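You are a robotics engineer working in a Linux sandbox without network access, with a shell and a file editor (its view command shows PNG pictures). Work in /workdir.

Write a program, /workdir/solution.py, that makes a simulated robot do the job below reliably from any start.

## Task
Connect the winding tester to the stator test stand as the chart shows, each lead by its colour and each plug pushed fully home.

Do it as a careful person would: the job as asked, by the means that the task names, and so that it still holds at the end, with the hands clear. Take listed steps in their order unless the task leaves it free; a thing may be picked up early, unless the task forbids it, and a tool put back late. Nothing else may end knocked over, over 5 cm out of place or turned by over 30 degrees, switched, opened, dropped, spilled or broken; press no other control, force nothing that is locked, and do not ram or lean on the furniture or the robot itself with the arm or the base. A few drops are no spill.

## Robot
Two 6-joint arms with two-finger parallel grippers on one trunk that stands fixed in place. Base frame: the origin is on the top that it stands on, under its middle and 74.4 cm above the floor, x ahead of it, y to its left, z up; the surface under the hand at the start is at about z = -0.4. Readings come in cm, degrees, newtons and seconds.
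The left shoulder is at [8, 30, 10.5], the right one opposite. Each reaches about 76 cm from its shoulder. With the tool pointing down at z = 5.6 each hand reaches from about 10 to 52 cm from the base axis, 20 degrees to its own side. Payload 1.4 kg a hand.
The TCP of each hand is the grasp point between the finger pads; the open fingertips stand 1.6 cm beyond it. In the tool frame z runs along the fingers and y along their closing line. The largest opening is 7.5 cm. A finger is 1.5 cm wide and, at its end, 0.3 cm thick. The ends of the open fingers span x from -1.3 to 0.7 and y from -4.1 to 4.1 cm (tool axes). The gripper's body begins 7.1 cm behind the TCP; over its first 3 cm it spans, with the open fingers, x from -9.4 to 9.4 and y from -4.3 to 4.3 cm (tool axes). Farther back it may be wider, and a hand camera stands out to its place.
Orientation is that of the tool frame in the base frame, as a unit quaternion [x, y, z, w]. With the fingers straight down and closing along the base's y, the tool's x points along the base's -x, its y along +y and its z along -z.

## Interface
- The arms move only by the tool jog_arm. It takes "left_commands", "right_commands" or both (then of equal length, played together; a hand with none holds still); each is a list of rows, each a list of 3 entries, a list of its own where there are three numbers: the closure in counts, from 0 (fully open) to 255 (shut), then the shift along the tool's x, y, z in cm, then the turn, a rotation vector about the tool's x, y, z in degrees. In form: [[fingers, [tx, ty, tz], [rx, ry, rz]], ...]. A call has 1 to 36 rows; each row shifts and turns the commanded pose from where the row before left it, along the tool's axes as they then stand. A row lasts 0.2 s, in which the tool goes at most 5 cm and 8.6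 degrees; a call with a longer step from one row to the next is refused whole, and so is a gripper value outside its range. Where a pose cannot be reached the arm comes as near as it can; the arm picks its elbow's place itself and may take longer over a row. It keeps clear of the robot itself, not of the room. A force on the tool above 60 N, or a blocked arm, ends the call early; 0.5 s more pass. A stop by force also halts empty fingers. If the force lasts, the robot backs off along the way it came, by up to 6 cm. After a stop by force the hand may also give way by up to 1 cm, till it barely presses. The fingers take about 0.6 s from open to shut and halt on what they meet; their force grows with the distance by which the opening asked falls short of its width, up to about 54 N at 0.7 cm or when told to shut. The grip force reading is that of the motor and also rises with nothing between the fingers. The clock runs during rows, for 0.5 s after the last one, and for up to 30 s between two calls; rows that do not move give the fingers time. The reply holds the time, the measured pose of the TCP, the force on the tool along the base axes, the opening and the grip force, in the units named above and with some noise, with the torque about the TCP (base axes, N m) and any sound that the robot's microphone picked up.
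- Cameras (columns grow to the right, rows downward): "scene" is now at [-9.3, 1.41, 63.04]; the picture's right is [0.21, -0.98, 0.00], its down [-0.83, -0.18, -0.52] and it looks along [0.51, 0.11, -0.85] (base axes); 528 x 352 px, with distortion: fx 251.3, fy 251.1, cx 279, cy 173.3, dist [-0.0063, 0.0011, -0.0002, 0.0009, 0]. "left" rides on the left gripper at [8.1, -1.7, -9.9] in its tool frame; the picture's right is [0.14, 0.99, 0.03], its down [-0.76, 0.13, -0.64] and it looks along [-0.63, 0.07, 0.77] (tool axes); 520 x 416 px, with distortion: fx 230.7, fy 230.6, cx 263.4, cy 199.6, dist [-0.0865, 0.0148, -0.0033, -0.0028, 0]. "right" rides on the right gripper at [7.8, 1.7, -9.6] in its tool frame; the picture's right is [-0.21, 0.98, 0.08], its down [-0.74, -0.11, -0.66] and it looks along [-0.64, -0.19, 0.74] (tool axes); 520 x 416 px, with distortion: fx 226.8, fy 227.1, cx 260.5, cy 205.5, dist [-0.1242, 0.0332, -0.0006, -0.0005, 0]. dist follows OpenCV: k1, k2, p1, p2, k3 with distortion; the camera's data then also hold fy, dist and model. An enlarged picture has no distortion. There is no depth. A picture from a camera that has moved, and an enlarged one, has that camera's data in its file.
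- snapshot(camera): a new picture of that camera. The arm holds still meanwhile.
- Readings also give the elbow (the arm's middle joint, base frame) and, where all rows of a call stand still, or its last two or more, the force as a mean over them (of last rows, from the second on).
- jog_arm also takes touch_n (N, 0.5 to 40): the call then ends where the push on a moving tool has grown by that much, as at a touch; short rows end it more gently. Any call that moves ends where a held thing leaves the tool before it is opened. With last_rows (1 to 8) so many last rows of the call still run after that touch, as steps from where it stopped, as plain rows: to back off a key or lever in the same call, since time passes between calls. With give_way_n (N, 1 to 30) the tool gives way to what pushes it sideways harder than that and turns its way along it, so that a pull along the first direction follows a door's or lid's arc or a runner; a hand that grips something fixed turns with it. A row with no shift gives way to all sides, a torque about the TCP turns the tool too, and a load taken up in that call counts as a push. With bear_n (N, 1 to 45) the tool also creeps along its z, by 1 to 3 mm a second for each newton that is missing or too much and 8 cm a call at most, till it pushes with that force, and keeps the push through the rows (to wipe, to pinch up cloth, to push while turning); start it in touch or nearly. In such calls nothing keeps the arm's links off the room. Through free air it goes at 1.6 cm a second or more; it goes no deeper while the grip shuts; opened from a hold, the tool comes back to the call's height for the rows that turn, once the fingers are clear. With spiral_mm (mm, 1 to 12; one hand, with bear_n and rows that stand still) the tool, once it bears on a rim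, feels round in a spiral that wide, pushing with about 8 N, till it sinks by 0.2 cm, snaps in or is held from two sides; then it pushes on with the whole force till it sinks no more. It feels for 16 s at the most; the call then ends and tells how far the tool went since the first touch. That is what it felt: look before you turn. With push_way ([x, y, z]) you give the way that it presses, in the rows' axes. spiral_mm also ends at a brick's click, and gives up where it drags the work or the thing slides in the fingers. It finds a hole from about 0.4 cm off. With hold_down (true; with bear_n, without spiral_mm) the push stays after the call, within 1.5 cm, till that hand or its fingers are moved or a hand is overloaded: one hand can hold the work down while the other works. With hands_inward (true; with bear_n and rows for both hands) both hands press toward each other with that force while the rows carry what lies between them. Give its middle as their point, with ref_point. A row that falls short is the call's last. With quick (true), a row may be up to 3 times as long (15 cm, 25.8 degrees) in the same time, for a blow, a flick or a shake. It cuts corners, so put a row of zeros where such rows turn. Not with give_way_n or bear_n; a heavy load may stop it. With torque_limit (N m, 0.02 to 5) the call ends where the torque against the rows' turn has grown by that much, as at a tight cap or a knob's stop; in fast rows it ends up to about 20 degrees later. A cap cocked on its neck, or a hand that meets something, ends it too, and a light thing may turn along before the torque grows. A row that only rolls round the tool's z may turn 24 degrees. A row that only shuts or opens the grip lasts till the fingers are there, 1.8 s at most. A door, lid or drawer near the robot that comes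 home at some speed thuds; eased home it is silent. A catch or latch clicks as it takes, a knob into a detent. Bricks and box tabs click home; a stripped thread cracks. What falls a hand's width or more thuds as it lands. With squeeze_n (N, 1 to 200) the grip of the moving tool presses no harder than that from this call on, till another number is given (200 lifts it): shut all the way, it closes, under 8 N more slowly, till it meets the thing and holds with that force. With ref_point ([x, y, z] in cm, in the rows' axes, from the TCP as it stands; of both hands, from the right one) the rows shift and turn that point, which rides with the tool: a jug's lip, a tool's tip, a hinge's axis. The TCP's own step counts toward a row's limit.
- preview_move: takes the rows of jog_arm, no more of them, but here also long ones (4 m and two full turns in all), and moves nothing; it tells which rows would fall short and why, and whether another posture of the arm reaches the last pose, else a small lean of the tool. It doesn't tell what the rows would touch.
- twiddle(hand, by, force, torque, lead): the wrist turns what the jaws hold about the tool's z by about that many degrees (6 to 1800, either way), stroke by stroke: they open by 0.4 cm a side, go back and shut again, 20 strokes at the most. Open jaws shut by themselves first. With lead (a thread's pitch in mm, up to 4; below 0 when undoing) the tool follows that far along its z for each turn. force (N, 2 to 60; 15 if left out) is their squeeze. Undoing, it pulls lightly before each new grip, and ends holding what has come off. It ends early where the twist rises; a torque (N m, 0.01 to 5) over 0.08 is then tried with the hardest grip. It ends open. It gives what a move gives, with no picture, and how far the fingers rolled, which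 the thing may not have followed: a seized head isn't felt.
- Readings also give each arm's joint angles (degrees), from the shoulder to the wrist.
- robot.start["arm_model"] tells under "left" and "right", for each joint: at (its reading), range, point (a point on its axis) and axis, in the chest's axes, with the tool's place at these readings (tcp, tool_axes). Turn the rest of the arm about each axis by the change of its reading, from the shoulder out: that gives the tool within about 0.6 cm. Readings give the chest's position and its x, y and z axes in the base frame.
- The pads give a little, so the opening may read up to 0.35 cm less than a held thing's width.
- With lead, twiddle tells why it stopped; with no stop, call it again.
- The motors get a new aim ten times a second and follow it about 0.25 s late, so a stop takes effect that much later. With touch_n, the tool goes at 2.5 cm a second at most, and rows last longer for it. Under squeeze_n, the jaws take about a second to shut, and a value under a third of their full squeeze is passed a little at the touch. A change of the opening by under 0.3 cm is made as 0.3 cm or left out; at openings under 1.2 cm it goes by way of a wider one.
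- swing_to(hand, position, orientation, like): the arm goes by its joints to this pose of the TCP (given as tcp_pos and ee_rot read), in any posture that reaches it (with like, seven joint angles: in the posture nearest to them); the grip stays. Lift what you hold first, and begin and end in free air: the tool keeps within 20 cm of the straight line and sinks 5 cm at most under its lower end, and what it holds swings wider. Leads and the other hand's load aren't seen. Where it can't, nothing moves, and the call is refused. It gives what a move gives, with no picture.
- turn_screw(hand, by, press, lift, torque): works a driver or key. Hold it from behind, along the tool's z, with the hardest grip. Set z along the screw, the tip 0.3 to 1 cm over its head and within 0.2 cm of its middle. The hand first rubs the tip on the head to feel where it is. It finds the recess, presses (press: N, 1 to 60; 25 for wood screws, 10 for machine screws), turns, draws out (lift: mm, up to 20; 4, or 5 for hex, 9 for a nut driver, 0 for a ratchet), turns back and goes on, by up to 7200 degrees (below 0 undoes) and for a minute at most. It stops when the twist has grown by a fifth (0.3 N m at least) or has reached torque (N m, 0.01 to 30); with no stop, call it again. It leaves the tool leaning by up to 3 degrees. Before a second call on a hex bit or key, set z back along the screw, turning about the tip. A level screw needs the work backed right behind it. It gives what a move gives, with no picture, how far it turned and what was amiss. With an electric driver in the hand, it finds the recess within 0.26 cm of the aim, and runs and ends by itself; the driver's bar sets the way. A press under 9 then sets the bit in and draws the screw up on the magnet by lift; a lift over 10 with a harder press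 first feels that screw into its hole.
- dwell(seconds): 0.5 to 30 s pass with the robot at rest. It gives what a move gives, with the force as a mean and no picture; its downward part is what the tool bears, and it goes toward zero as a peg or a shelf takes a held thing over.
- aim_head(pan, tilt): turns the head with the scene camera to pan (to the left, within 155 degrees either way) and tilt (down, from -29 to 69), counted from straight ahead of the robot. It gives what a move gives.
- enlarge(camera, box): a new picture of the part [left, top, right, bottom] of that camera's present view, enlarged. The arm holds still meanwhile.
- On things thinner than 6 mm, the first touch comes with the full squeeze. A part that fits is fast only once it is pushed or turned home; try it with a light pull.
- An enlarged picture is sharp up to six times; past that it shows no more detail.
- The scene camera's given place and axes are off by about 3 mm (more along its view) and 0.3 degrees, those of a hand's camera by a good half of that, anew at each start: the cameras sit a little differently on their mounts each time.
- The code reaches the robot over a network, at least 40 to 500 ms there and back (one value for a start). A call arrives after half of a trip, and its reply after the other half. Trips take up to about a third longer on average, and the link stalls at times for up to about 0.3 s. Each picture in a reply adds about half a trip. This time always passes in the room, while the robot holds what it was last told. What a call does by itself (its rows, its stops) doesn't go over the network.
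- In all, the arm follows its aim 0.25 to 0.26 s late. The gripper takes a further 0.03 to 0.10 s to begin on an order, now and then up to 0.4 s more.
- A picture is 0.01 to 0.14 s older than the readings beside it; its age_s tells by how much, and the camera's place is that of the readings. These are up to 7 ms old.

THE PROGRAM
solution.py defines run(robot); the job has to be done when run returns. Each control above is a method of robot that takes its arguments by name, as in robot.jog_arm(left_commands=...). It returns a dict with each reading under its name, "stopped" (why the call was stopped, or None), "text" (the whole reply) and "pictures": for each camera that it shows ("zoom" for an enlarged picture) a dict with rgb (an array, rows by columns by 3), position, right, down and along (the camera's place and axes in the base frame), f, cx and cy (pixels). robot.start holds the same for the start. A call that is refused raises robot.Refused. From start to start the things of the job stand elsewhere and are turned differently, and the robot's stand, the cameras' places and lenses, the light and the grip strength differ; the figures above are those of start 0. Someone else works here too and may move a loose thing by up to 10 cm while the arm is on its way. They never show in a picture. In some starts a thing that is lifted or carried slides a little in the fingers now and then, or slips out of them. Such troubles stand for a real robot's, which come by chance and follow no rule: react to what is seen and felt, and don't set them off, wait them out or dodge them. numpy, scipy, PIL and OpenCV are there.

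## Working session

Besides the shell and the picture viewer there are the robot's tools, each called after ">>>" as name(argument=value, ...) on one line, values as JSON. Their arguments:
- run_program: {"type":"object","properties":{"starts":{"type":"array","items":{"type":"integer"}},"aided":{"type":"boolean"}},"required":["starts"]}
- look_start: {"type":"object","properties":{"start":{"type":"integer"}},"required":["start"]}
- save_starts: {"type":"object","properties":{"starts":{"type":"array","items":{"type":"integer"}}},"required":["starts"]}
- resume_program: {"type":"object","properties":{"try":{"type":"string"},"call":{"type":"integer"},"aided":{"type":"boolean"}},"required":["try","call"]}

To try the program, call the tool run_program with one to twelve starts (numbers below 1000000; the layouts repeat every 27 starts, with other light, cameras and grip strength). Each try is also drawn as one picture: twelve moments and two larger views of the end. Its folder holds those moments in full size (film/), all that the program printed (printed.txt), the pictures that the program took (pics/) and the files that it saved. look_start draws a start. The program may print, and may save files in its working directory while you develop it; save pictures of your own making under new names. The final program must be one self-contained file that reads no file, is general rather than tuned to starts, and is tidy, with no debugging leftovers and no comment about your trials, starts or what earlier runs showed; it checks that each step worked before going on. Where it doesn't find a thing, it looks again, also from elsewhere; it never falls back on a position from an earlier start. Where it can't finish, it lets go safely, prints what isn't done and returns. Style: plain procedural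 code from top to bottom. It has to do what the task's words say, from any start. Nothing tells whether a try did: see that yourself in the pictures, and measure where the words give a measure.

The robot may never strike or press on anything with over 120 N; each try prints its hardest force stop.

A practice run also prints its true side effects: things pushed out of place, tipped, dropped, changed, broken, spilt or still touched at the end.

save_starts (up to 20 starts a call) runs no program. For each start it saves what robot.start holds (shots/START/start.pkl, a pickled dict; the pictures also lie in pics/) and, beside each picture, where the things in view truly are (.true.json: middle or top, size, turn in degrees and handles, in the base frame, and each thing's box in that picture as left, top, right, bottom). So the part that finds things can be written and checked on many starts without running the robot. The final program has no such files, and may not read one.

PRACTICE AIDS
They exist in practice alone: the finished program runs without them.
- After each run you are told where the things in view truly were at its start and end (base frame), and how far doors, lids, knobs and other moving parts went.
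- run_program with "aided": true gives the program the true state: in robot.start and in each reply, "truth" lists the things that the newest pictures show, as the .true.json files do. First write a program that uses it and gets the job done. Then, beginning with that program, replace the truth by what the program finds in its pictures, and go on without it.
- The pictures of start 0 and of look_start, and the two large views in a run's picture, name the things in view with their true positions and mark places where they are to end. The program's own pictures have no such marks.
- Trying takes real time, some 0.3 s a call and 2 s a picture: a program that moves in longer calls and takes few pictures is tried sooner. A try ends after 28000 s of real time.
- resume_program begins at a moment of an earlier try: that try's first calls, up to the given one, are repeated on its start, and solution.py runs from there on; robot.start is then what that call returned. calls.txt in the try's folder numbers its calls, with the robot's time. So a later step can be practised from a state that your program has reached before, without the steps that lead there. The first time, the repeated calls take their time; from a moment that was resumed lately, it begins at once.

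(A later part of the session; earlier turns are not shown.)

View /workdir/view/m2.png

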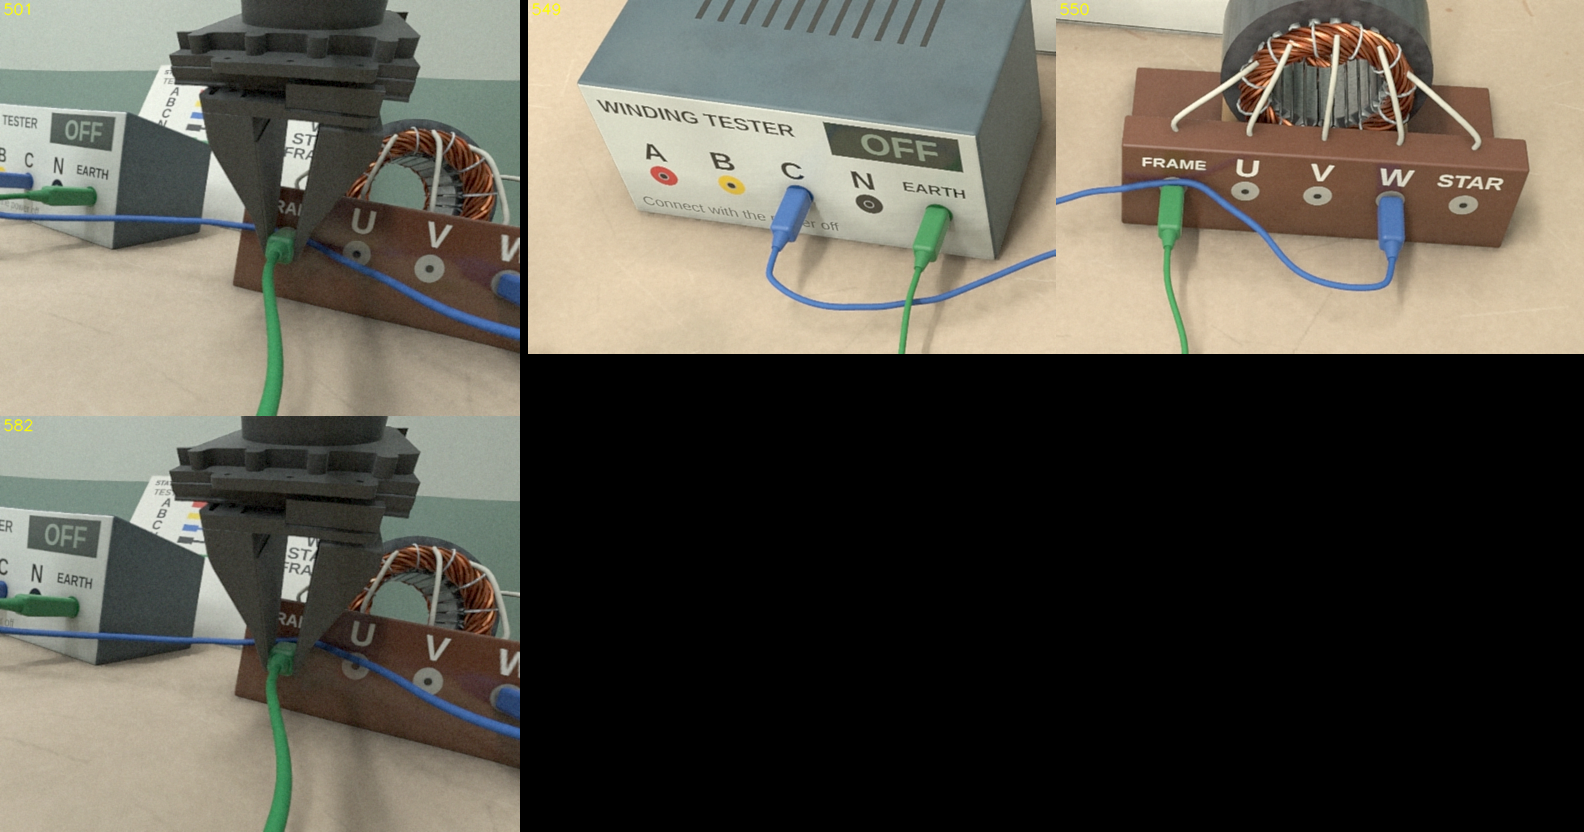

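```bash
cd /workdir; wc -l parts/*.py; cat parts/10_head.py parts/40_arms.py
```

```text
   197 parts/10_head.py
   173 parts/20_panels.py
   192 parts/30_plugs.py
   363 parts/40_arms.py
   163 parts/50_looking.py
    84 parts/55_chart.py
   256 parts/60_handling.py
   323 parts/70_plugging.py
   112 parts/80_freeing.py
   156 parts/90_job.py
  2019 total
"""Connect the winding tester to the stator test stand as the chart shows.

Lengths are in cm and angles in degrees. A pose is a pair (position, 3 x 3 axes).
The sizes of the things are nominal; the scale seen at the sockets multiplies them.
"""
import itertools
import re

import cv2
import numpy as np
from scipy import ndimage
from scipy.optimize import least_squares, linear_sum_assignment
from scipy.spatial.distance import cdist
from scipy.spatial.transform import Rotation

HANDS = ("left", "right")
OTHER = {"left": "right", "right": "left"}
SIDE = {"left": 1.0, "right": -1.0}
COLOURS = ("red", "yellow", "blue", "black", "green")
TINTS = {"red": (1.05, -0.1), "yellow": (0.17, -1.2), "blue": (-0.45, 0.55), "green": (-0.8, -0.55)}
UP = np.array([0.0, 0.0, 1.0])

SOCKET_PITCH = 4.445
SOCKET_HEIGHT = 3.89
DISC_RADIUS = 0.88
DEVICE_WIDTH = 24.0
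DEVICE_DEPTH = 13.0
PANEL_HEIGHT = {"tester": 11.2, "stand": 7.4}
FOOT_HEIGHT = 1.5
STATOR_MIDDLE = np.array([7.95, 0.0, 8.1])
STATOR_RADIUS = 6.5
# The blocks that make up a device: front, rear, width and height. The stand has a panel, a foot, wires and the stator.
BLOCKS = {"tester": [(0, DEVICE_DEPTH, DEVICE_WIDTH, PANEL_HEIGHT["tester"])],
          "stand": [(0, 2.3, DEVICE_WIDTH, PANEL_HEIGHT["stand"]), (0, DEVICE_DEPTH, DEVICE_WIDTH, FOOT_HEIGHT),
                    (1.0, 3.5, 19.0, 10.0), (3.5, DEVICE_DEPTH, 2 * STATOR_RADIUS, STATOR_MIDDLE[2] + STATOR_RADIUS)]}
PLUG_HALF = np.array([1.667, 0.695, 0.695])
PLUG_ROUNDING = 0.3
PIN_LENGTH = 1.76
CABLE_LENGTH = 46.0

FULL_OPENING = 7.5
FINGER_CORNER = np.array([0.5, 0.0, 1.5])
PAD = np.array([-0.2, 0.0, 1.05])
FINGER_RIDGES = np.array([(x, y, -1.0) for x in (0, -1) for y in (-0.33, 0.33)])
FINGER_SLOPE = ((0, 1.33, 3.1, 4.9, 5.64, 6.2, 6.6), (1.13, 2.43, 4.3, 5.93, 6.9, 8.2, 9.9))
FRICTION = np.array([0.35, 0.8, 0.85, 1.0, 0.55, 0.45])
STIFFNESS = np.radians([80.0, 80.0, 80.0, 10.0, 10.0, 10.0])
ARM_DOUBT = np.array([1.0, 1.0, 1.0, 2.5, 2.0, 2.5, 0.5, 0.4, 0.4, 0.15, 0.15, 0.15, 0.7, 0.7, 0.7])
STRAIGHT_ELBOW = 24.0
PARKED = (26.0, 42.0, 25.0)
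BENCH_MIDDLE = (28.0, 0.0)
PLUGGING_TILT = 41.0
PLUGGING_PAD = np.array([-0.45, 0.0, 1.02])
PICK_OPENING = 2.6
HOVER = 5.5
FLEX = 0.016
MOST_STRAIN = 20.0
SNAG_LAG = 5.0
PULLING_LAG = 16.0
BRACING = 7.0
MOST_STEPS = 45
HOLDING = 30.0
PUSHES = (6, 8, 10, 12, 14, 16, 18, 21, 24, 27, 30)
TWISTS = (0, 15, -15, 15, -15, 15, -15, 0)
HOLE_SEARCH = ((0, 0), (0, 0), (0, 0), (0, 0.1), (0, -0.1), (0, 0), (0.12, 0), (-0.12, 0), (0, 0.25), (0, -0.25))

HEAD_POSES = ((0, 55), (0, 46), (15, 62), (-15, 62))
MAP_X = (4.0, 64.0)
MAP_Y = (-56.0, 54.0)
MAP_RES = 10.0
PRINT_RES = 20.0
PIXEL_ORIGIN = 0.5


# ---------------------------------------------------------------- geometry

def unit(v):
    return np.asarray(v, float) / np.linalg.norm(v, axis=-1, keepdims=True)


def turn(vector):
    return Rotation.from_rotvec(np.radians(vector)).as_matrix()


def turn_vector(axes):
    return np.degrees(Rotation.from_matrix(axes).as_rotvec())


def heading(direction):
    return np.degrees(np.arctan2(direction[1], direction[0]))


def wrap(angle):
    return (angle + 180.0) % 360.0 - 180.0


def chain(outer, inner):
    return outer[0] + outer[1] @ inner[0], outer[1] @ inner[1]


def invert(pose):
    return -pose[1].T @ pose[0], pose[1].T


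def place(pose, points):
    return pose[0] + np.asarray(points, float) @ pose[1].T


def nudge(pose, change):
    """The pose shifted along and turned about its own axes."""
    return chain(pose, (np.asarray(change[:3], float), turn(change[3:])))


def gap(pose, goal):
    """Shift and turn, in the outer axes, that lead from the pose to the goal."""
    return np.r_[goal[0] - pose[0], turn_vector(goal[1] @ pose[1].T)]


# ---------------------------------------------------------------- pictures

def as_view(picture):
    axes = np.array([picture["right"], picture["down"], picture["along"]], float).T
    return {"image": np.asarray(picture["rgb"], np.float32),
            "pose": (np.array(picture["position"], float), Rotation.from_matrix(axes).as_matrix()),
            "f": np.array([picture["f"], picture.get("fy", picture["f"])], float),
            "centre": np.array([picture["cx"], picture["cy"]], float) - PIXEL_ORIGIN,
            "dist": picture.get("dist")}


def project(view, points):
    local = (np.asarray(points, float) - view["pose"][0]) @ view["pose"][1]
    depth = np.maximum(local[..., 2], 1e-3)
    x, y = np.clip(local[..., 0] / depth, -50, 50), np.clip(local[..., 1] / depth, -50, 50)
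    if view["dist"] is not None:
        k1, k2, p1, p2, k3 = view["dist"]
        r2 = np.minimum(x * x + y * y, 3.0)
        radial = 1 + r2 * (k1 + r2 * (k2 + r2 * k3))
        x, y = (x * radial + 2 * p1 * x * y + p2 * (r2 + 2 * x * x),
                y * radial + p1 * (r2 + 2 * y * y) + 2 * p2 * x * y)
    return np.stack([x, y], -1) * view["f"] + view["centre"]


def resample(view, points):
    """The picture's colours at a grid of points, and how far inside the picture each lies."""
    pixels = project(view, points).astype(np.float32)
    rows, columns = view["image"].shape[:2]
    inside = np.minimum(pixels, [columns - 1, rows - 1] - pixels).min(-1)
    pixels = np.clip(pixels, -2, max(rows, columns) + 2)
    image = cv2.remap(view["image"], pixels, None, cv2.INTER_CUBIC, borderMode=cv2.BORDER_REPLICATE)
    return np.clip(image, 0, 255), inside


def sample(image, pixels):
    """Bilinear samples at an array of (column, row) pairs."""
    pixels = np.asarray(pixels, np.float32)
    flat = pixels.reshape(-1, pixels.shape[-2], 2)
    values = cv2.remap(image, flat, None, cv2.INTER_LINEAR, borderMode=cv2.BORDER_REPLICATE)
    return values.reshape(pixels.shape[:-1] + image.shape[2:])


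def blur(image, sigma):
    return cv2.GaussianBlur(image, (0, 0), sigma)


def map_points(height):
    x, y = np.meshgrid(np.arange(MAP_X[1], MAP_X[0], -1 / MAP_RES),
                       np.arange(MAP_Y[1], MAP_Y[0], -1 / MAP_RES), indexing="ij")
    return np.stack([x, y, np.full_like(x, height)], -1)


def map_pixels(points):
    points = np.asarray(points, float)
    return np.stack([MAP_Y[1] - points[..., 1], MAP_X[1] - points[..., 0]], -1) * MAP_RES


def table_map(views, height):
    """The pictures laid together on a level plane, as if seen from above."""
    points = map_points(height)
    image = np.zeros(points.shape, np.float32)
    best = np.full(points.shape[:2], -1e9)
    for view in views:
        part, inside = resample(view, points)
        image[inside > best] = part[inside > best]
        best = np.maximum(best, inside)
    return image, best > 0


def peak_offset(before, at, after):
    """Where the parabola through three samples peaks, counted from the middle one."""
    return np.clip(0.5 * (after - before) / np.maximum(2 * at - before - after, 1e-9), -1, 1)


def circle(count):
    angles = np.arange(count) * 2 * np.pi / count
    return np.stack([np.cos(angles), np.sin(angles)], -1)


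# ---------------------------------------------------------------- the arms
# Each arm has the maker's model, in which rows are commanded, and a fitted one,
# which tells where the hand truly is among the things that the head camera has seen.

def read_pose(reply, hand):
    return np.array(reply[f"{hand}_tcp_pos"], float), Rotation.from_quat(reply[f"{hand}_ee_rot"]).as_matrix()


def new_arm(start, hand):
    given = start["arm_model"][hand]
    chest = np.array(start["chest position"], float), np.array(start["chest axes"], float).T
    moving = np.linalg.norm(given["axis"], axis=1) > 0.5
    tool = np.array(given["tcp"], float), Rotation.from_matrix(np.transpose(given["tool_axes"])).as_matrix()
    model = {"at": np.array(given["at"])[moving], "range": np.array(given["range"])[moving],
             "points": place(chest, given["point"])[moving],
             "axes": unit(np.array(given["axis"])[moving] @ chest[1].T), "tool": chain(chest, tool)}
    model["range"][2, 0] = STRAIGHT_ELBOW
    return {"model": model, "fitted": model, "moving": moving, "sightings": [],
            "mount": chain(invert(read_pose(start, hand)), as_view(start["pictures"][hand])["pose"]),
            "aim": model["at"], "lead": np.outer([-1, 1], FRICTION), "gauged": False,
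            "opening": FULL_OPENING, "held": None, "most_lag": SNAG_LAG, "tried": []}


def link_frames(model, joints):
    """For rows of joint angles: the tool's poses, and each joint's places and axes."""
    joints = np.atleast_2d(joints)
    position, axes = np.zeros((len(joints), 3)), np.eye(3)
    anchors, hinges = [], []
    for axis, point, angles in zip(model["axes"], model["points"], (joints - model["at"]).T):
        anchors.append(position + axes @ point)
        axes = axes @ turn(np.outer(angles, axis))
        hinges.append(axes @ axis)
        position = anchors[-1] - axes @ point
    return chain((position, axes), model["tool"]), np.array(anchors), np.array(hinges)


def forward(model, joints):
    """For rows of joint angles: the tool's positions, its axes, and their change with each joint."""
    (position, axes), anchors, hinges = link_frames(model, joints)
    shifts = np.radians(np.cross(hinges, position - anchors))
    return position, axes, np.concatenate([shifts, hinges], -1).transpose(1, 2, 0)


def pose_at(model, joints):
    position, axes, _ = forward(model, joints)
    return position[0], axes[0]


def solve(model, poses):
    """Joint angles for a list of tool poses, and how many degrees each keeps from the joints' limits."""
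    positions, axes = np.array([pose[0] for pose in poses]), np.array([pose[1] for pose in poses])
    joints = np.tile(model["at"], (len(poses), 1))
    low, high = model["range"].T
    for _ in range(30):
        position, turned, rates = forward(model, joints)
        error = np.c_[positions - position, turn_vector(axes @ turned.transpose(0, 2, 1))]
        if np.abs(error).max() < 1e-3:
            break
        back = rates.transpose(0, 2, 1)
        step = np.linalg.solve(back @ rates + 1e-4 * np.eye(6), back @ error[..., None])[..., 0]
        joints = joints + step / np.maximum(np.abs(step).max(1, keepdims=True) / 20, 1)
        joints = np.c_[np.clip(joints, low, high)[:, :5], wrap(joints[:, 5])]
    room = np.minimum(joints - low, high - joints).min(1)
    return joints, np.where(np.abs(error).max(1) < 0.05, room, -90.0)


def read_joints(cell, hand):
    """The joint readings, sharpened by the finer reading of the tool's position."""
    arm = cell[hand]
    joints = np.array(cell["reply"][f"{hand}_joint angles"], float)[arm["moving"]]
    position, _, rates = forward(arm["model"], joints)
    return joints + np.linalg.pinv(rates[0, :3]) @ (read_pose(cell["reply"], hand)[0] - position[0])


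def tool_pose(cell, hand):
    return pose_at(cell[hand]["fitted"], read_joints(cell, hand))


def hand_axes(yaw, tilt, lean=0.0):
    """Fingers down, their sloping side facing yaw, their tips swung forward by tilt and leftward by lean."""
    return turn([0, 0, yaw]) @ turn([lean, 0, 0]) @ turn([0, 180 - tilt, 0])


def add_sighting(cell, hand, camera):
    """Refits the arm's model to one more sighting of where its camera truly is."""
    arm = cell[hand]
    arm["sightings"].append((read_joints(cell, hand), chain(camera, invert(arm["mount"]))))
    joints, tools = zip(*arm["sightings"])

    def fitted(errors):
        model, shift = arm["model"], errors[6:9]
        return {**model, "at": model["at"] - errors[:6], "points": model["points"] + shift,
                "tool": nudge((model["tool"][0] + shift, model["tool"][1]), errors[9:])}

    def misfit(errors):
        position, axes, _ = forward(fitted(errors), joints)
        shifts = np.array([tool[0] for tool in tools]) - position
        turns = turn_vector(np.array([tool[1] for tool in tools]) @ axes.transpose(0, 2, 1))
        return np.r_[np.arcsinh(np.r_[shifts / 0.15, turns / 0.4]).ravel(), errors / ARM_DOUBT]

    fit = least_squares(misfit, np.zeros(15))
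    note("arm fit", hand, fit.x, fit.cost)  #DBG
    arm["fitted"] = fitted(fit.x)


def rows_through(arm, aims):
    poses = list(zip(*forward(arm["model"], [arm["aim"], *aims])[:2]))
    closure = round(255 * (1 - arm["opening"] / FULL_OPENING))
    steps = [chain(invert(before), after) for before, after in zip(poses, poses[1:])]
    return [[closure, shift.round(6).tolist(), turn_vector(axes).round(6).tolist()] for shift, axes in steps]


def jog(cell, hand, aims, **options):
    """Gives the arm these aims, one a row. False if the robot refused, stopped it or let it fall short."""
    arm = cell[hand]
    for first in range(0, len(aims), 36):
        part = aims[first:first + 36]
        try:
            reply = cell["reply"] = cell["robot"].jog_arm(**{f"{hand}_commands": rows_through(arm, part)}, **options)
        except cell["robot"].Refused:
            note("!! REFUSED")  #DBG
            return False
        cell["snaps"] += "snap" in str(reply.get("heard"))
        for l in [l for l in reply["text"].splitlines() if not l.startswith(("left_", "right_", "chest", "head", "time", "stops so")) and "allow a turn" not in l and "so far" not in l]: note("SAYS", l)  #DBG
        short = re.search(r"out of reach.*?row (\d+)", reply["text"])
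        if reply["stopped"]:
            note("STOPPED", hand, reply["stopped"])  #DBG
            for each in HANDS:
                cell[each].update(aim=read_joints(cell, each), gauged=False)
            return False
        if short:
            arm.update(aim=np.mean([arm["aim"], *part][int(short[1]) - 1:int(short[1]) + 1], axis=0), gauged=False)
            return False
        arm["aim"] = part[-1]
    note("    drive", hand[0], len(aims), "q", read_joints(cell, hand).round(), "lead", aims[-1] - read_joints(cell, hand), "tcp", reply[hand + "_tcp_pos"], "F", reply[hand + "_contact_force"], "w", reply[hand + "_width"])  #DBG
    return True


def paced(arm, path, pace):
    """Aims, pace cm apart, that lead from the present one through these joint angles."""
    aims = []
    for first, last in zip([arm["aim"], *path], path):
        position, axes, _ = forward(arm["model"], np.linspace(first, last, 60))
        turns = np.linalg.norm(turn_vector(axes[1:] @ axes[:-1].transpose(0, 2, 1)), axis=1)
        cost = np.r_[0, np.cumsum(np.maximum(np.linalg.norm(np.diff(position, axis=0), axis=1) / pace,
                                             turns / min(7.5, 3 * pace)) + 1e-9)]
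        marks = np.linspace(0, cost[-1], int(np.ceil(cost[-1])) + 1)[1:]
        aims.extend(first + np.outer(np.interp(marks, cost, np.linspace(0, 1, 60)), last - first))
    return aims


def drive(cell, hand, path, pace=3.0, rest=0):
    """Leads the arm's aim through these joint angles and rests some rows. False if the robot stopped it."""
    aims = [cell[hand]["aim"], *paced(cell[hand], path, pace)]
    return jog(cell, hand, aims[1:] + aims[-1:] * rest)


def carry(cell, hand, path, pace):
    """Like drive, in short stages. Where the lead holds the hand back, the hand gives way and stops."""
    arm = cell[hand]
    aims = [arm["aim"], *paced(arm, path, pace)]
    stage = max(round(4.5 / pace), 2)
    for first in range(1, len(aims), stage):
        if not jog(cell, hand, aims[first:first + stage]):
            return False
        if np.abs(arm["aim"] - read_joints(cell, hand)).max() > arm["most_lag"]:
            note("!! SNAG", (arm["aim"] - read_joints(cell, hand)).round())  #DBG
            jog(cell, hand, aims[max(first - stage - 1, 0):first + stage][::-1])
            return False
    return True


def set_fingers(cell, hand, opening):
    """Opens or shuts the fingers and tells the width that they come to."""
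    cell[hand]["opening"] = opening
    drive(cell, hand, [], rest=4)
    return cell["reply"][f"{hand}_width"]


def leads(arm, ways):
    """How far the aim has to run ahead of each joint that is to turn this way (-1, 0 or 1)."""
    return arm["lead"].mean(0) + ways * (arm["lead"][1] - arm["lead"][0]) / 2


def strained(arm, joints, point, force, ways=0):
    """The aim beyond these joint angles that makes a point of the tool bear on something with this force."""
    _, axes, rates = forward(arm["fitted"], joints)
    beyond = rates[0].T @ np.r_[np.degrees(force), np.cross(axes[0] @ point, force)] / 100 / STIFFNESS
    beyond /= max(np.abs(beyond).max() / MOST_STRAIN, 1)
    return np.clip(joints + beyond + leads(arm, ways), *(arm["model"]["range"] + [1, -1]).T)


def relax(cell, hand, share=1.0, pace=2.0):
    """Brings the arm's aim back to where the arm is, or by a share of the way there."""
    arm = cell[hand]
    return drive(cell, hand, [arm["aim"] + share * (read_joints(cell, hand) + leads(arm, 0) - arm["aim"])], pace, rest=1)


def move(cell, hand, path, pace=3.0):
    """Like drive, but makes up for the joints' friction."""
    corners = np.array([read_joints(cell, hand), *path])
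    ways = np.clip(np.diff(corners, axis=0) / 0.3, -1, 1)
    aims = corners + leads(cell[hand], 0.85 * np.r_[ways[:1], ways])
    return carry(cell, hand, aims, pace) if cell[hand]["held"] else drive(cell, hand, aims, pace, rest=2)


def settle(cell, hand, goal, within, free):
    """Creeps up on these joint angles till no joint leaves the tool off by more than within cm.

    What is left over in free air tells the joints' friction in this posture."""
    arm = cell[hand]
    levers = np.maximum(np.linalg.norm(forward(arm["model"], goal)[2][0, :3], axis=0), 0.1)
    for _ in range(2):
        before = read_joints(cell, hand)
        ways = np.sign(goal - before) * (np.abs(goal - before) * levers > within)
        if not ways.any():
            break
        aim = np.where(ways, goal, before) + leads(arm, ways)
        if not drive(cell, hand, [before + leads(arm, 0), aim], rest=3):
            break
        ahead = aim - read_joints(cell, hand)
        note("  settle", hand, goal - before, "->", goal - read_joints(cell, hand), "lead", ahead)  #DBG
        for row, way in enumerate((-1, 1)):
            learnt = np.clip(ahead, way * FRICTION - 1.0, way * FRICTION + 1.0)
            arm["lead"][row] += np.where(free & (ways == way), 0.8 * (learnt - arm["lead"][row]), 0)


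def gauge(cell, hand):
    """Rocks all joints in free air to learn their friction and where the robot's aim lies."""
    arm = cell[hand]
    middle, rock = arm["aim"], 4.0 * np.array([1, 1, -1, 1, 1, 1])
    behind = []
    for way in (1, -1):
        if not drive(cell, hand, [middle - way * rock / 2, middle + way * rock], pace=1.0, rest=3):
            return
        behind.append(arm["aim"] - read_joints(cell, hand))
    arm.update(aim=arm["aim"] - np.mean(behind, axis=0), gauged=True,
               lead=np.outer([-1, 1], np.abs(behind[0] - behind[1]) / 2))
    note("gauge", hand, np.mean(behind, axis=0), arm["lead"][1])  #DBG


# ---------------------------------------------------------------- keeping clear

def hand_cloud(arm, opening):
    """Points on the fingers, the gripper's body, its motor and its camera, in the tool's frame."""
    points = []
    for up in np.arange(0, 6.7, 1.1):
        ahead = np.interp(up, *FINGER_SLOPE)
        points += [(FINGER_CORNER[0] - along, side * (opening / 2 + 0.3 + 0.33 * up), FINGER_CORNER[2] - up)
                   for along in (0, ahead / 2, ahead) for side in (-1, 1)]
    points += itertools.product((-9.4, -6, -3, 0), (-4.6, 0, 4.6), (-5.5, -9.5))
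    points += [(3.3 * x - 4.4, 3.3 * y, z) for x, y in circle(6) for z in (-14, -20)]
    points += list(place(arm["mount"], list(itertools.product((-1.6, 1.6), (-1.6, 1.6), (0, -2.6)))))
    return np.array(points, float)


def on_device(device, points):
    """Where points lie that are given in nominal sizes, from the middle of the panel's lower edge."""
    return place(device["pose"], (np.asarray(points) - SOCKET_HEIGHT * UP) * device["scale"])


def device_boxes(device):
    """Boxes (pose, low corner, high corner) that hold a device and the plugs in it."""
    boxes = [([front, -width / 2, 0], [rear, width / 2, top]) for front, rear, width, top in BLOCKS[device["kind"]]]
    for colour in device["plugged"]:
        socket = np.array([0, (2 - device["sockets"][colour]) * SOCKET_PITCH, SOCKET_HEIGHT])
        boxes.append((socket - PLUG_HALF * [2, 1, 1], socket + PLUG_HALF * [0, 1, 1]))
    return [(device["pose"], *((np.array(box) - SOCKET_HEIGHT * UP) * device["scale"])) for box in boxes]


def box_distance(box, points):
    local = place(invert(box[0]), points)
    beyond = np.maximum(box[1] - local, local - box[2])
    return np.linalg.norm(np.maximum(beyond, 0), axis=-1) + np.minimum(beyond.max(-1), 0)


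def room_at(cell, points):
    """How far points are from the devices, the trunk and the arms' feet."""
    distances = [box_distance(box, points) for device in cell["devices"].values() for box in device_boxes(device)]
    distances.append(np.linalg.norm(points[..., :2], axis=-1) - 7.0)
    for hand in HANDS:
        foot = cell[hand]["model"]["points"][0]
        distances.append(np.maximum(np.linalg.norm((points - foot)[..., :2], axis=-1) - 6.5, points[..., 2] - 16))
    return np.min(distances, axis=0)


def arm_cloud(arm, joints, opening):
    """For rows of joint angles, balls (centres and radii) that stand for the links, the hand and its plug."""
    (position, axes), anchors, _ = link_frames(arm["fitted"], joints)
    cloud = hand_cloud(arm, opening)
    if arm["held"]:
        cloud = np.r_[cloud, place(arm["held"], [[PLUG_HALF[0] + PIN_LENGTH, 0, 0]])]
    links = np.concatenate([np.linspace(anchors[2], anchors[3], 8), anchors[4:]]).transpose(1, 0, 2)
    return (np.concatenate([position[:, None] + cloud @ axes.transpose(0, 2, 1), links], axis=1),
            np.r_[np.zeros(len(cloud)), np.linspace(6.5, 4.0, 8), 4.0, 4.0])


def clearance(cell, hand, joints, opening):
    """For rows of joint angles, how near the arm and its plug come to anything but the bench."""
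    other = cell[OTHER[hand]]
    centres, radii = arm_cloud(cell[hand], joints, opening)
    beside = arm_cloud(other, read_joints(cell, OTHER[hand]), other["opening"])
    return np.minimum((room_at(cell, centres) - radii).min(1), cloud_gap((centres, radii), beside))


def cloud_gap(moving, standing):
    """For each posture of one arm, how near it comes to any of the other's, allowing for the space between the balls."""
    others, radii = standing[0].reshape(-1, 3), np.tile(standing[1], len(standing[0]))
    return np.array([(cdist(centres, others) - moving[1][:, None] - radii).min() - 2.0 for centres in moving[0]])


def shifted(pose, shift):
    return pose[0] + shift, pose[1]


def travel(cell, hand, goal, pace=3.5):
    """Takes the tool to a pose, on the lowest way that keeps clear. False if it didn't get there."""
    arm = cell[hand]
    here, now = tool_pose(cell, hand), read_joints(cell, hand)
    best = -np.inf, None
    for rise, back in ((0, 0), (3, 0), (2, 4), (7, 0), (6, 7), (12, 0), (12, 7), (18, 0)):
        top = min(here[0][2], goal[0][2]) + rise
        vias = [shifted(pose, [-back, 0, max(top - pose[0][2], 0)]) for pose in (here, goal)] if rise else []
        path, room = solve(arm["fitted"], vias + [goal])
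        if room[-1] < 0:
            return False
        path[room < 0] = np.clip(path[room < 0], *(arm["model"]["range"] + [3, -3]).T)
        fine = np.concatenate([np.linspace(first, last, 25) for first, last in zip([now, *path], path)])
        clear = clearance(cell, hand, fine, arm["opening"])
        heights = forward(arm["fitted"], fine)[0][:, 2]
        spare = min(clear.min() - min(2.5, clear[0], clear[-1]),
                    heights.min() - min(cell["table"] + 6, heights[0], heights[-1])) - 0.7 * (room.min() < 0)
        if spare > best[0]:
            best = spare, path
        if spare > -0.3:
            break
    note("  travel", hand, best[0], rise, room.min(), goal[0])  #DBG
    return best[0] > -2.0 and move(cell, hand, best[1], pace)


def glide(cell, hand, goal, pace=1.5, within=None):
    """Takes the tool to a pose in a straight line. False if it didn't get there."""
    here = tool_pose(cell, hand)
    change = gap(here, goal)
    count = int(max(np.linalg.norm(change[:3]) / 5, np.linalg.norm(change[3:]) / 10)) + 1
    path, room = solve(cell[hand]["fitted"], [(here[0] + share * change[:3], turn(share * change[3:]) @ here[1])
                                              for share in np.arange(1, count + 1) / count])
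    if room.min() < 0 or not move(cell, hand, path, pace):
        return False
    if within:
        settle(cell, hand, path[-1], within, goal[0][2] > cell["table"] + 3)
    return True


def park(cell, hand):
    """Takes a hand up and out of the head camera's view of the work."""
    goal = np.array(PARKED) * [1, SIDE[hand], 1], hand_axes(30 * SIDE[hand], 35)
    if np.linalg.norm(tool_pose(cell, hand)[0] - goal[0]) > 5:
        travel(cell, hand, goal, 4.5)
    if not cell[hand]["gauged"]:
        gauge(cell, hand)
```

```bash
cd /workdir; cat parts/60_handling.py
```

```text
# ---------------------------------------------------------------- picking up and laying down
# A grip is the tool's pose in the frame of a plug that lies on the bench.

def grip_pose(cell, axes, along=0.0):
    """The grip whose pads lie that far ahead of their place for plugging, with the fingertips clear of the bench."""
    tips = np.array([FINGER_CORNER + [-x, side * (PICK_OPENING / 2 + 0.3), 0]
                     for x in (0, FINGER_SLOPE[1][0]) for side in (-1, 1)]) @ axes.T
    x, _, z = PLUGGING_PAD - axes @ PAD
    return np.array([x + along, -tips[:, 1].mean(), max(z, 0.05 - tips[:, 2].min()) - PLUG_HALF[2] * cell["scale"]]), axes


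def plugging_grip(cell):
    """Leaning back so far that the gripper stays behind the plug's front."""
    return grip_pose(cell, hand_axes(0, PLUGGING_TILT))


def ease(cell, hand, tools):
    """For each pose of the tool, from 0 to 1, how easily the hand gets there; below 0 if it doesn't."""
    joints, room = solve(cell[hand]["fitted"], tools)
    return np.minimum(np.minimum((room - 3) / 12, (clearance(cell, hand, joints, PICK_OPENING) - 0.3) / 1.5), 1)


def times_tried(cell, hand, tools):
    """For each pose of the tool, how often the hand has gone there for a plug since the last one went home."""
    return np.array([sum(np.linalg.norm(tool[0] - tried[0]) < 3 and np.trace(tool[1].T @ tried[1]) > 2.88
                         for tried in cell[hand]["tried"]) for tool in tools])


def meets_body(cell, hand, tool):
    """Whether the robot would stop the hand short of this pose, to keep it off its own body."""
    arm = cell[hand]
    rows = rows_through(arm, solve(arm["fitted"], [raised(tool, HOVER), shifted(tool, [-0.5, 0, -0.3])])[0])
    text = cell["robot"].preview_move(**{f"{hand}_commands": rows})["text"]
    if "every" not in text: note("preview", text)  #DBG
    return bool(re.search(r"row 2: [^;)]*body", text))


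def ready_to_plug(cell, hand, colour, plug):
    """Whether the hand can take the plug with the plugging grip where it lies."""
    tool = chain(plug, plugging_grip(cell))
    around = place(plug, list(itertools.product(np.arange(-2, 2.1, 0.5), np.arange(-1.5, 1.6, 0.5), [0])))
    room = sample(room_on_bench(cell, colour), map_pixels(around)).min()
    note("ready?", ease(cell, hand, [tool, shifted(tool, HOVER * UP)]), room)  #DBG
    return (room > 0.4 and ease(cell, hand, [tool, shifted(tool, HOVER * UP)]).min() > 0.2
            and not times_tried(cell, hand, [tool])[0] and not meets_body(cell, hand, tool))


def choose_grip(cell, wanted, colour, plug):
    """Merit, hand and grip of the best way to pick a plug up, the wanted hand first; None if there's none."""
    styles = np.array(list(itertools.product((0, 180), (-28, -14, 0, 14, 28, 42), (-24, -12, 0, 12, 24),
                                             (-0.4, 0, 0.3))))
    grips = [grip_pose(cell, hand_axes(flip, tilt, lean), along) for flip, tilt, lean, along in styles]
    tools = [chain(plug, grip) for grip in grips]
    fingers = np.array(list(itertools.product((-0.6, -0.2, 0.2), (-1.5, -1.1, 0, 1.1, 1.5), [0])))
    spots = place(plug, fingers + np.outer(styles[:, 3], [1, 0, 0])[:, None])
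    room = sample(room_on_bench(cell, colour), map_pixels(spots))
    merits = 2 * np.minimum(room, 0.4).mean(1) - np.abs(styles - [0, 14, 0, 0.3]) @ [0.008, 0.012, 0.04, 0.2]
    options = []
    for hand in HANDS:
        easy = np.minimum(ease(cell, hand, tools), ease(cell, hand, [raised(tool, HOVER) for tool in tools]))
        options += [(merit + each - 1.5 * (hand != wanted), hand, grip)
                    for merit, each, grip in zip(merits - times_tried(cell, hand, tools), easy, grips) if each > 0]
    while options:
        merit, hand, grip = max(options, key=lambda option: option[0])
        note("grip", merit, hand, styles[[g is grip for g in grips]])  #DBG
        if not meets_body(cell, hand, chain(plug, grip)):
            return merit, hand, grip
        options = [option for option in options if option[1] != hand or np.trace(option[2][1].T @ grip[1]) < 2.95]
    return None


def raised(tool, height):
    """The tool drawn up from a plug, without brushing it sideways."""
    across = tool[1][:, 1]
    return shifted(tool, height * unit(UP - across[2] * across))


def free_spots(cell, colour, plug):
    """Poses for laying a plug down, as positions and axes, and how awkward each is."""
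    grid = np.array(list(itertools.product(np.arange(18, 42, 2), np.arange(-42, 43, 2), np.arange(-90, 91, 15))))
    positions, axes = np.c_[grid[:, :2], np.full(len(grid), plug[0][2])], turn(np.outer(grid[:, 2], UP))
    around = np.array(list(itertools.product(np.arange(-3, 3.1), (-1.2, 0, 1.2), [0])))
    around = positions[:, None] + around @ axes.transpose(0, 2, 1)
    free = np.minimum(sample(room_on_bench(cell, colour), map_pixels(around)), room_at(cell, around) - 2).min(1)
    tail_shifts = positions - 8 * axes[:, :, 0] - place(plug, [-8, 0, 0])
    cost = (2 * np.maximum(2 - free, 0) ** 2 + 0.008 * np.abs(wrap(grid[:, 2] - heading(plug[1][:, 0])))
            + 0.08 * np.linalg.norm(tail_shifts, axis=1) + 0.1 * np.maximum(tail_shifts @ plug[1][:, 0], 0))
    for device in cell["devices"].values():
        for other in device["plugged"]:
            anchor = place(socket_pose(device, other, device["pose"]), [-6, 0, 0])
            cost += np.maximum(8 - np.linalg.norm(positions - anchor, axis=1), 0)
            if other == colour:
                span = np.linalg.norm(positions - 4 * axes[:, :, 0] - anchor, axis=1)
                cost += np.maximum(span - 0.82 * CABLE_LENGTH * cell["scale"], 0) ** 2
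    return positions, axes, cost


def choose_spot(cell, hand, spots, taker, grips, spring):
    """The least awkward spot where this hand can lay its plug and the taker can use one of the grips, or None.

    The cable may turn the plug by spring degrees once it is let go."""
    positions, axes, cost = spots
    for part in np.array_split(np.argsort(cost)[:np.sum(cost < cost.min() + 9)], 8):
        poses = list(zip(positions[part], axes[part]))
        if not poses:
            break
        laying = [ease(cell, hand, [shifted(chain(pose, invert(cell[hand]["held"])), rise * UP) for pose in poses])
                  for rise in (0, HOVER)]
        taking = [[ease(cell, taker, [chain(nudge(pose, [0, 0, 0, 0, 0, yaw]), grip) for pose in poses])
                   for yaw in {0, spring}] for grip in grips]
        easy = (np.minimum(np.min(laying, axis=0) + 0.25, np.max(taking, axis=0).min(0))
                - times_tried(cell, taker, [chain(pose, grips[0]) for pose in poses]))
        if easy.max() > 0.4:
            best = np.where(easy > 0.4, cost[part] - easy, np.inf).argmin()
            note("spot", poses[best][0], heading(poses[best][1][:, 0]), cost[part][best], easy[best])  #DBG
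            return poses[best]
    note("!! NO SPOT")  #DBG
    return None


def sight_plug(cell, hand, colour, guess, search):
    """The pose of a lying plug in the hand camera's picture, or None. The plug may be rolled onto its edge."""
    view = close_up(cell, hand, guess[0], 6 + 3 * search)
    doubt = [0.4 + search / 2, 0.4 + search / 2, 0.3, 12, 3, 3 + 5 * search]
    found, best = None, 0.4
    for roll, yaw in ((0, 0), (30, 0), (-30, 0), (0, 15), (0, -15)):
        pose, quality = fit_plug(cell, view, colour, guess, doubt, search, (roll, 0, yaw * search / 2))
        note("sight", colour, search, roll, yaw, "off", chain(invert(guess), pose)[0], turn_vector(guess[1].T @ pose[1]), quality)  #DBG
        merit = quality - 0.3 * max(abs(pose[0][2] - guess[0][2]) - 0.4, 0) - 0.05 * bool(roll or yaw)
        if merit > best:
            found, best = upright(pose), merit
        if best > 0.75:
            break
    STAT["merit"] = best  #DBG
    return found


def holds_plug(cell, hand, square=False):
    """Whether the fingers stand as wide as one plug. It is wider if they have it by its edges, not square."""
    return -0.3 < cell["reply"][f"{hand}_width"] - 2 * PLUG_HALF[1] * cell["scale"] < (0.12 if square else 0.42)


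def record_grip(cell, hand, plug):
    """Records how a plug that lies between the fingers sits in the hand once they have squared it up."""
    position, axes = chain(invert(tool_pose(cell, hand)), plug)
    ahead, left = unit(axes[:, 0] * [1, 0, 1]), np.array([0, np.sign(axes[1, 1]), 0])
    cell[hand]["held"] = position * [1, 0, 1], np.array([ahead, left, np.cross(ahead, left)]).T
    note("rel", place(invert((position, axes)), PAD), np.degrees(np.arcsin(ahead[2])), cell["reply"][hand + "_contact_force"])  #DBG


def grasp(cell, hand, colour, guess, grip):
    """From close by, brings the fingers round a plug and shuts them. Tells where it lies, or None if they missed it."""
    arm = cell[hand]
    plug = sight_plug(cell, hand, colour, guess, 0.8) or guess
    tools = [chain(plug, grip), chain((plug[0], guess[1]), grip)]
    if not glide(cell, hand, tools[int(solve(arm["fitted"], tools)[1][0] < 3)], 0.7, within=0.12):
        return None
    plug = sight_plug(cell, hand, colour, plug, 0.5) or plug
    record_grip(cell, hand, plug)
    set_fingers(cell, hand, 0.0)
    if not holds_plug(cell, hand):
        note("TAKE FAILED", cell["reply"][hand + "_width"])  #DBG
        snapshot(cell, hand)  #DBG
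        arm["held"] = None
    return arm["held"] and plug


def take(cell, hand, colour, plug, grip):
    """Goes to a plug and grips it. Tells where it lies, or None if it isn't in the hand."""
    arm = cell[hand]
    arm["tried"].append(chain(plug, grip))
    arm["opening"] = PICK_OPENING + 1.0
    if not travel(cell, hand, raised(chain(plug, grip), HOVER)):
        return None
    plug = sight_plug(cell, hand, colour, plug, 2.0)
    if not plug or not glide(cell, hand, raised(chain(plug, grip), 2.4), within=0.15):
        note("TAKE FAILED", "unseen")  #DBG
        return None
    arm["opening"] = PICK_OPENING
    return grasp(cell, hand, colour, plug, grip)


def slip_out(cell, hand, colour, plug):
    """Draws a gripped plug lengthwise from under any cable that lies across it."""
    along = np.arange(-4.0, 3.6, 0.2)
    crossed = along[sample(room_on_bench(cell, colour), map_pixels(place(plug, np.outer(along, [1, 0, 0])))) < 0.3]
    if len(crossed):
        tool = tool_pose(cell, hand)
        fingers = place(invert(plug), place(tool, FINGER_CORNER * UP))[0]
        way = crossed[crossed > fingers].min() - 5.5 if crossed.max() > fingers else crossed.max() + 6.0
        note("!! slip", round(way, 1))  #DBG
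        goal = shifted(tool, plug[1] @ [way, 0, 0.3])
        if ease(cell, hand, [goal])[0] > 0:
            glide(cell, hand, goal)


def lift(cell, hand, height=HOVER):
    return glide(cell, hand, raised(tool_pose(cell, hand), height)) and holds_plug(cell, hand)


def set_down(cell, hand, spot):
    """Carries the plug to a spot on the bench and keeps hold of it."""
    goal = chain(spot, invert(cell[hand]["held"]))
    return (travel(cell, hand, shifted(goal, HOVER * UP), 2.5) and glide(cell, hand, goal, 1.0)
            and holds_plug(cell, hand))


def tip_back(cell, hand, colour):
    """Changes to the plugging grip: the lightly shut pads turn on the plug, then part a little to let it lie flat."""
    arm, tool = cell[hand], tool_pose(cell, hand)
    plug = level(chain(tool, arm["held"]))
    tilt = np.degrees(np.arcsin(tool[1][:, 2] @ plug[1][:, 0]))
    pad = np.r_[place(tool, PAD)[:2], cell["table"] + PLUGGING_PAD[2]]
    turned = [plug[1] @ hand_axes(0, each) for each in np.linspace(tilt, PLUGGING_TILT, 5)]
    path, room = solve(arm["fitted"], [(pad - axes @ PAD, axes) for axes in turned])
    if room[-1] < 0:
        return False
    path = path[room >= 0]
    ways = np.clip(np.diff(path, axis=0, prepend=path[:1]) / 0.3, -1, 1)
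    aims = [strained(arm, joints, PAD, plug[1] @ [1.0, 0, -4], way) for joints, way in zip(path, ways)]
    tipped = jog(cell, hand, 3 * [arm["aim"]], squeeze_n=1) and drive(cell, hand, aims, 1.2, rest=1)
    note("pivot", tilt, room.min(), "pad", (place(tool_pose(cell, hand), PAD) - pad) @ plug[1], "grip", cell["reply"][hand + "_grip_force"], cell["reply"][hand + "_width"])  #DBG
    arm["opening"] = cell["reply"][f"{hand}_width"] + 0.25
    jog(cell, hand, 2 * [arm["aim"]], squeeze_n=200)
    note("parted", arm["opening"], cell["reply"][hand + "_width"], cell["reply"][hand + "_grip_force"])  #DBG
    set_fingers(cell, hand, 0.0)
    along = place(invert(arm["held"]), PAD)[0]
    middle = np.r_[place(tool_pose(cell, hand), PAD)[:2], lying_height(cell)] - along * plug[1][:, 0]
    record_grip(cell, hand, (middle, plug[1]))
    return relax(cell, hand) and tipped and measure_held(cell, hand, colour)


def lay_ready(cell, hand, spots, taker, spring):
    """Carries the plug to one of the spots from which the taker can plug it in. False if it didn't get there."""
    spot = choose_spot(cell, hand, spots, taker, [plugging_grip(cell), grip_pose(cell, hand_axes(0, 14))], spring)
    note("!! laid")  #DBG
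    return spot and set_down(cell, hand, spot)


def let_go(cell, hand):
    """Lays whatever the hand holds on the bench below it, opens the fingers and draws them up."""
    arm = cell[hand]
    if arm["held"] and cell["reply"][f"{hand}_width"] > 0.5:
        plug = chain(tool_pose(cell, hand), arm["held"])
        backs = np.outer(np.arange(12), [-1, 0, 0])
        below = plug[0] * [1, 1, 0] + (lying_height(cell) + 0.3) * UP + backs
        best = np.minimum(room_at(cell, below), 7).argmax()
        glide(cell, hand, shifted(tool_pose(cell, hand), backs[best]))
        glide(cell, hand, shifted(tool_pose(cell, hand), (below[best] - plug[0]) * UP), 1.0)
    if arm["opening"] < PICK_OPENING:
        set_fingers(cell, hand, PICK_OPENING)
    arm["held"] = None
    if tool_pose(cell, hand)[0][2] < cell["table"] + HOVER:
        glide(cell, hand, raised(tool_pose(cell, hand), HOVER))
```

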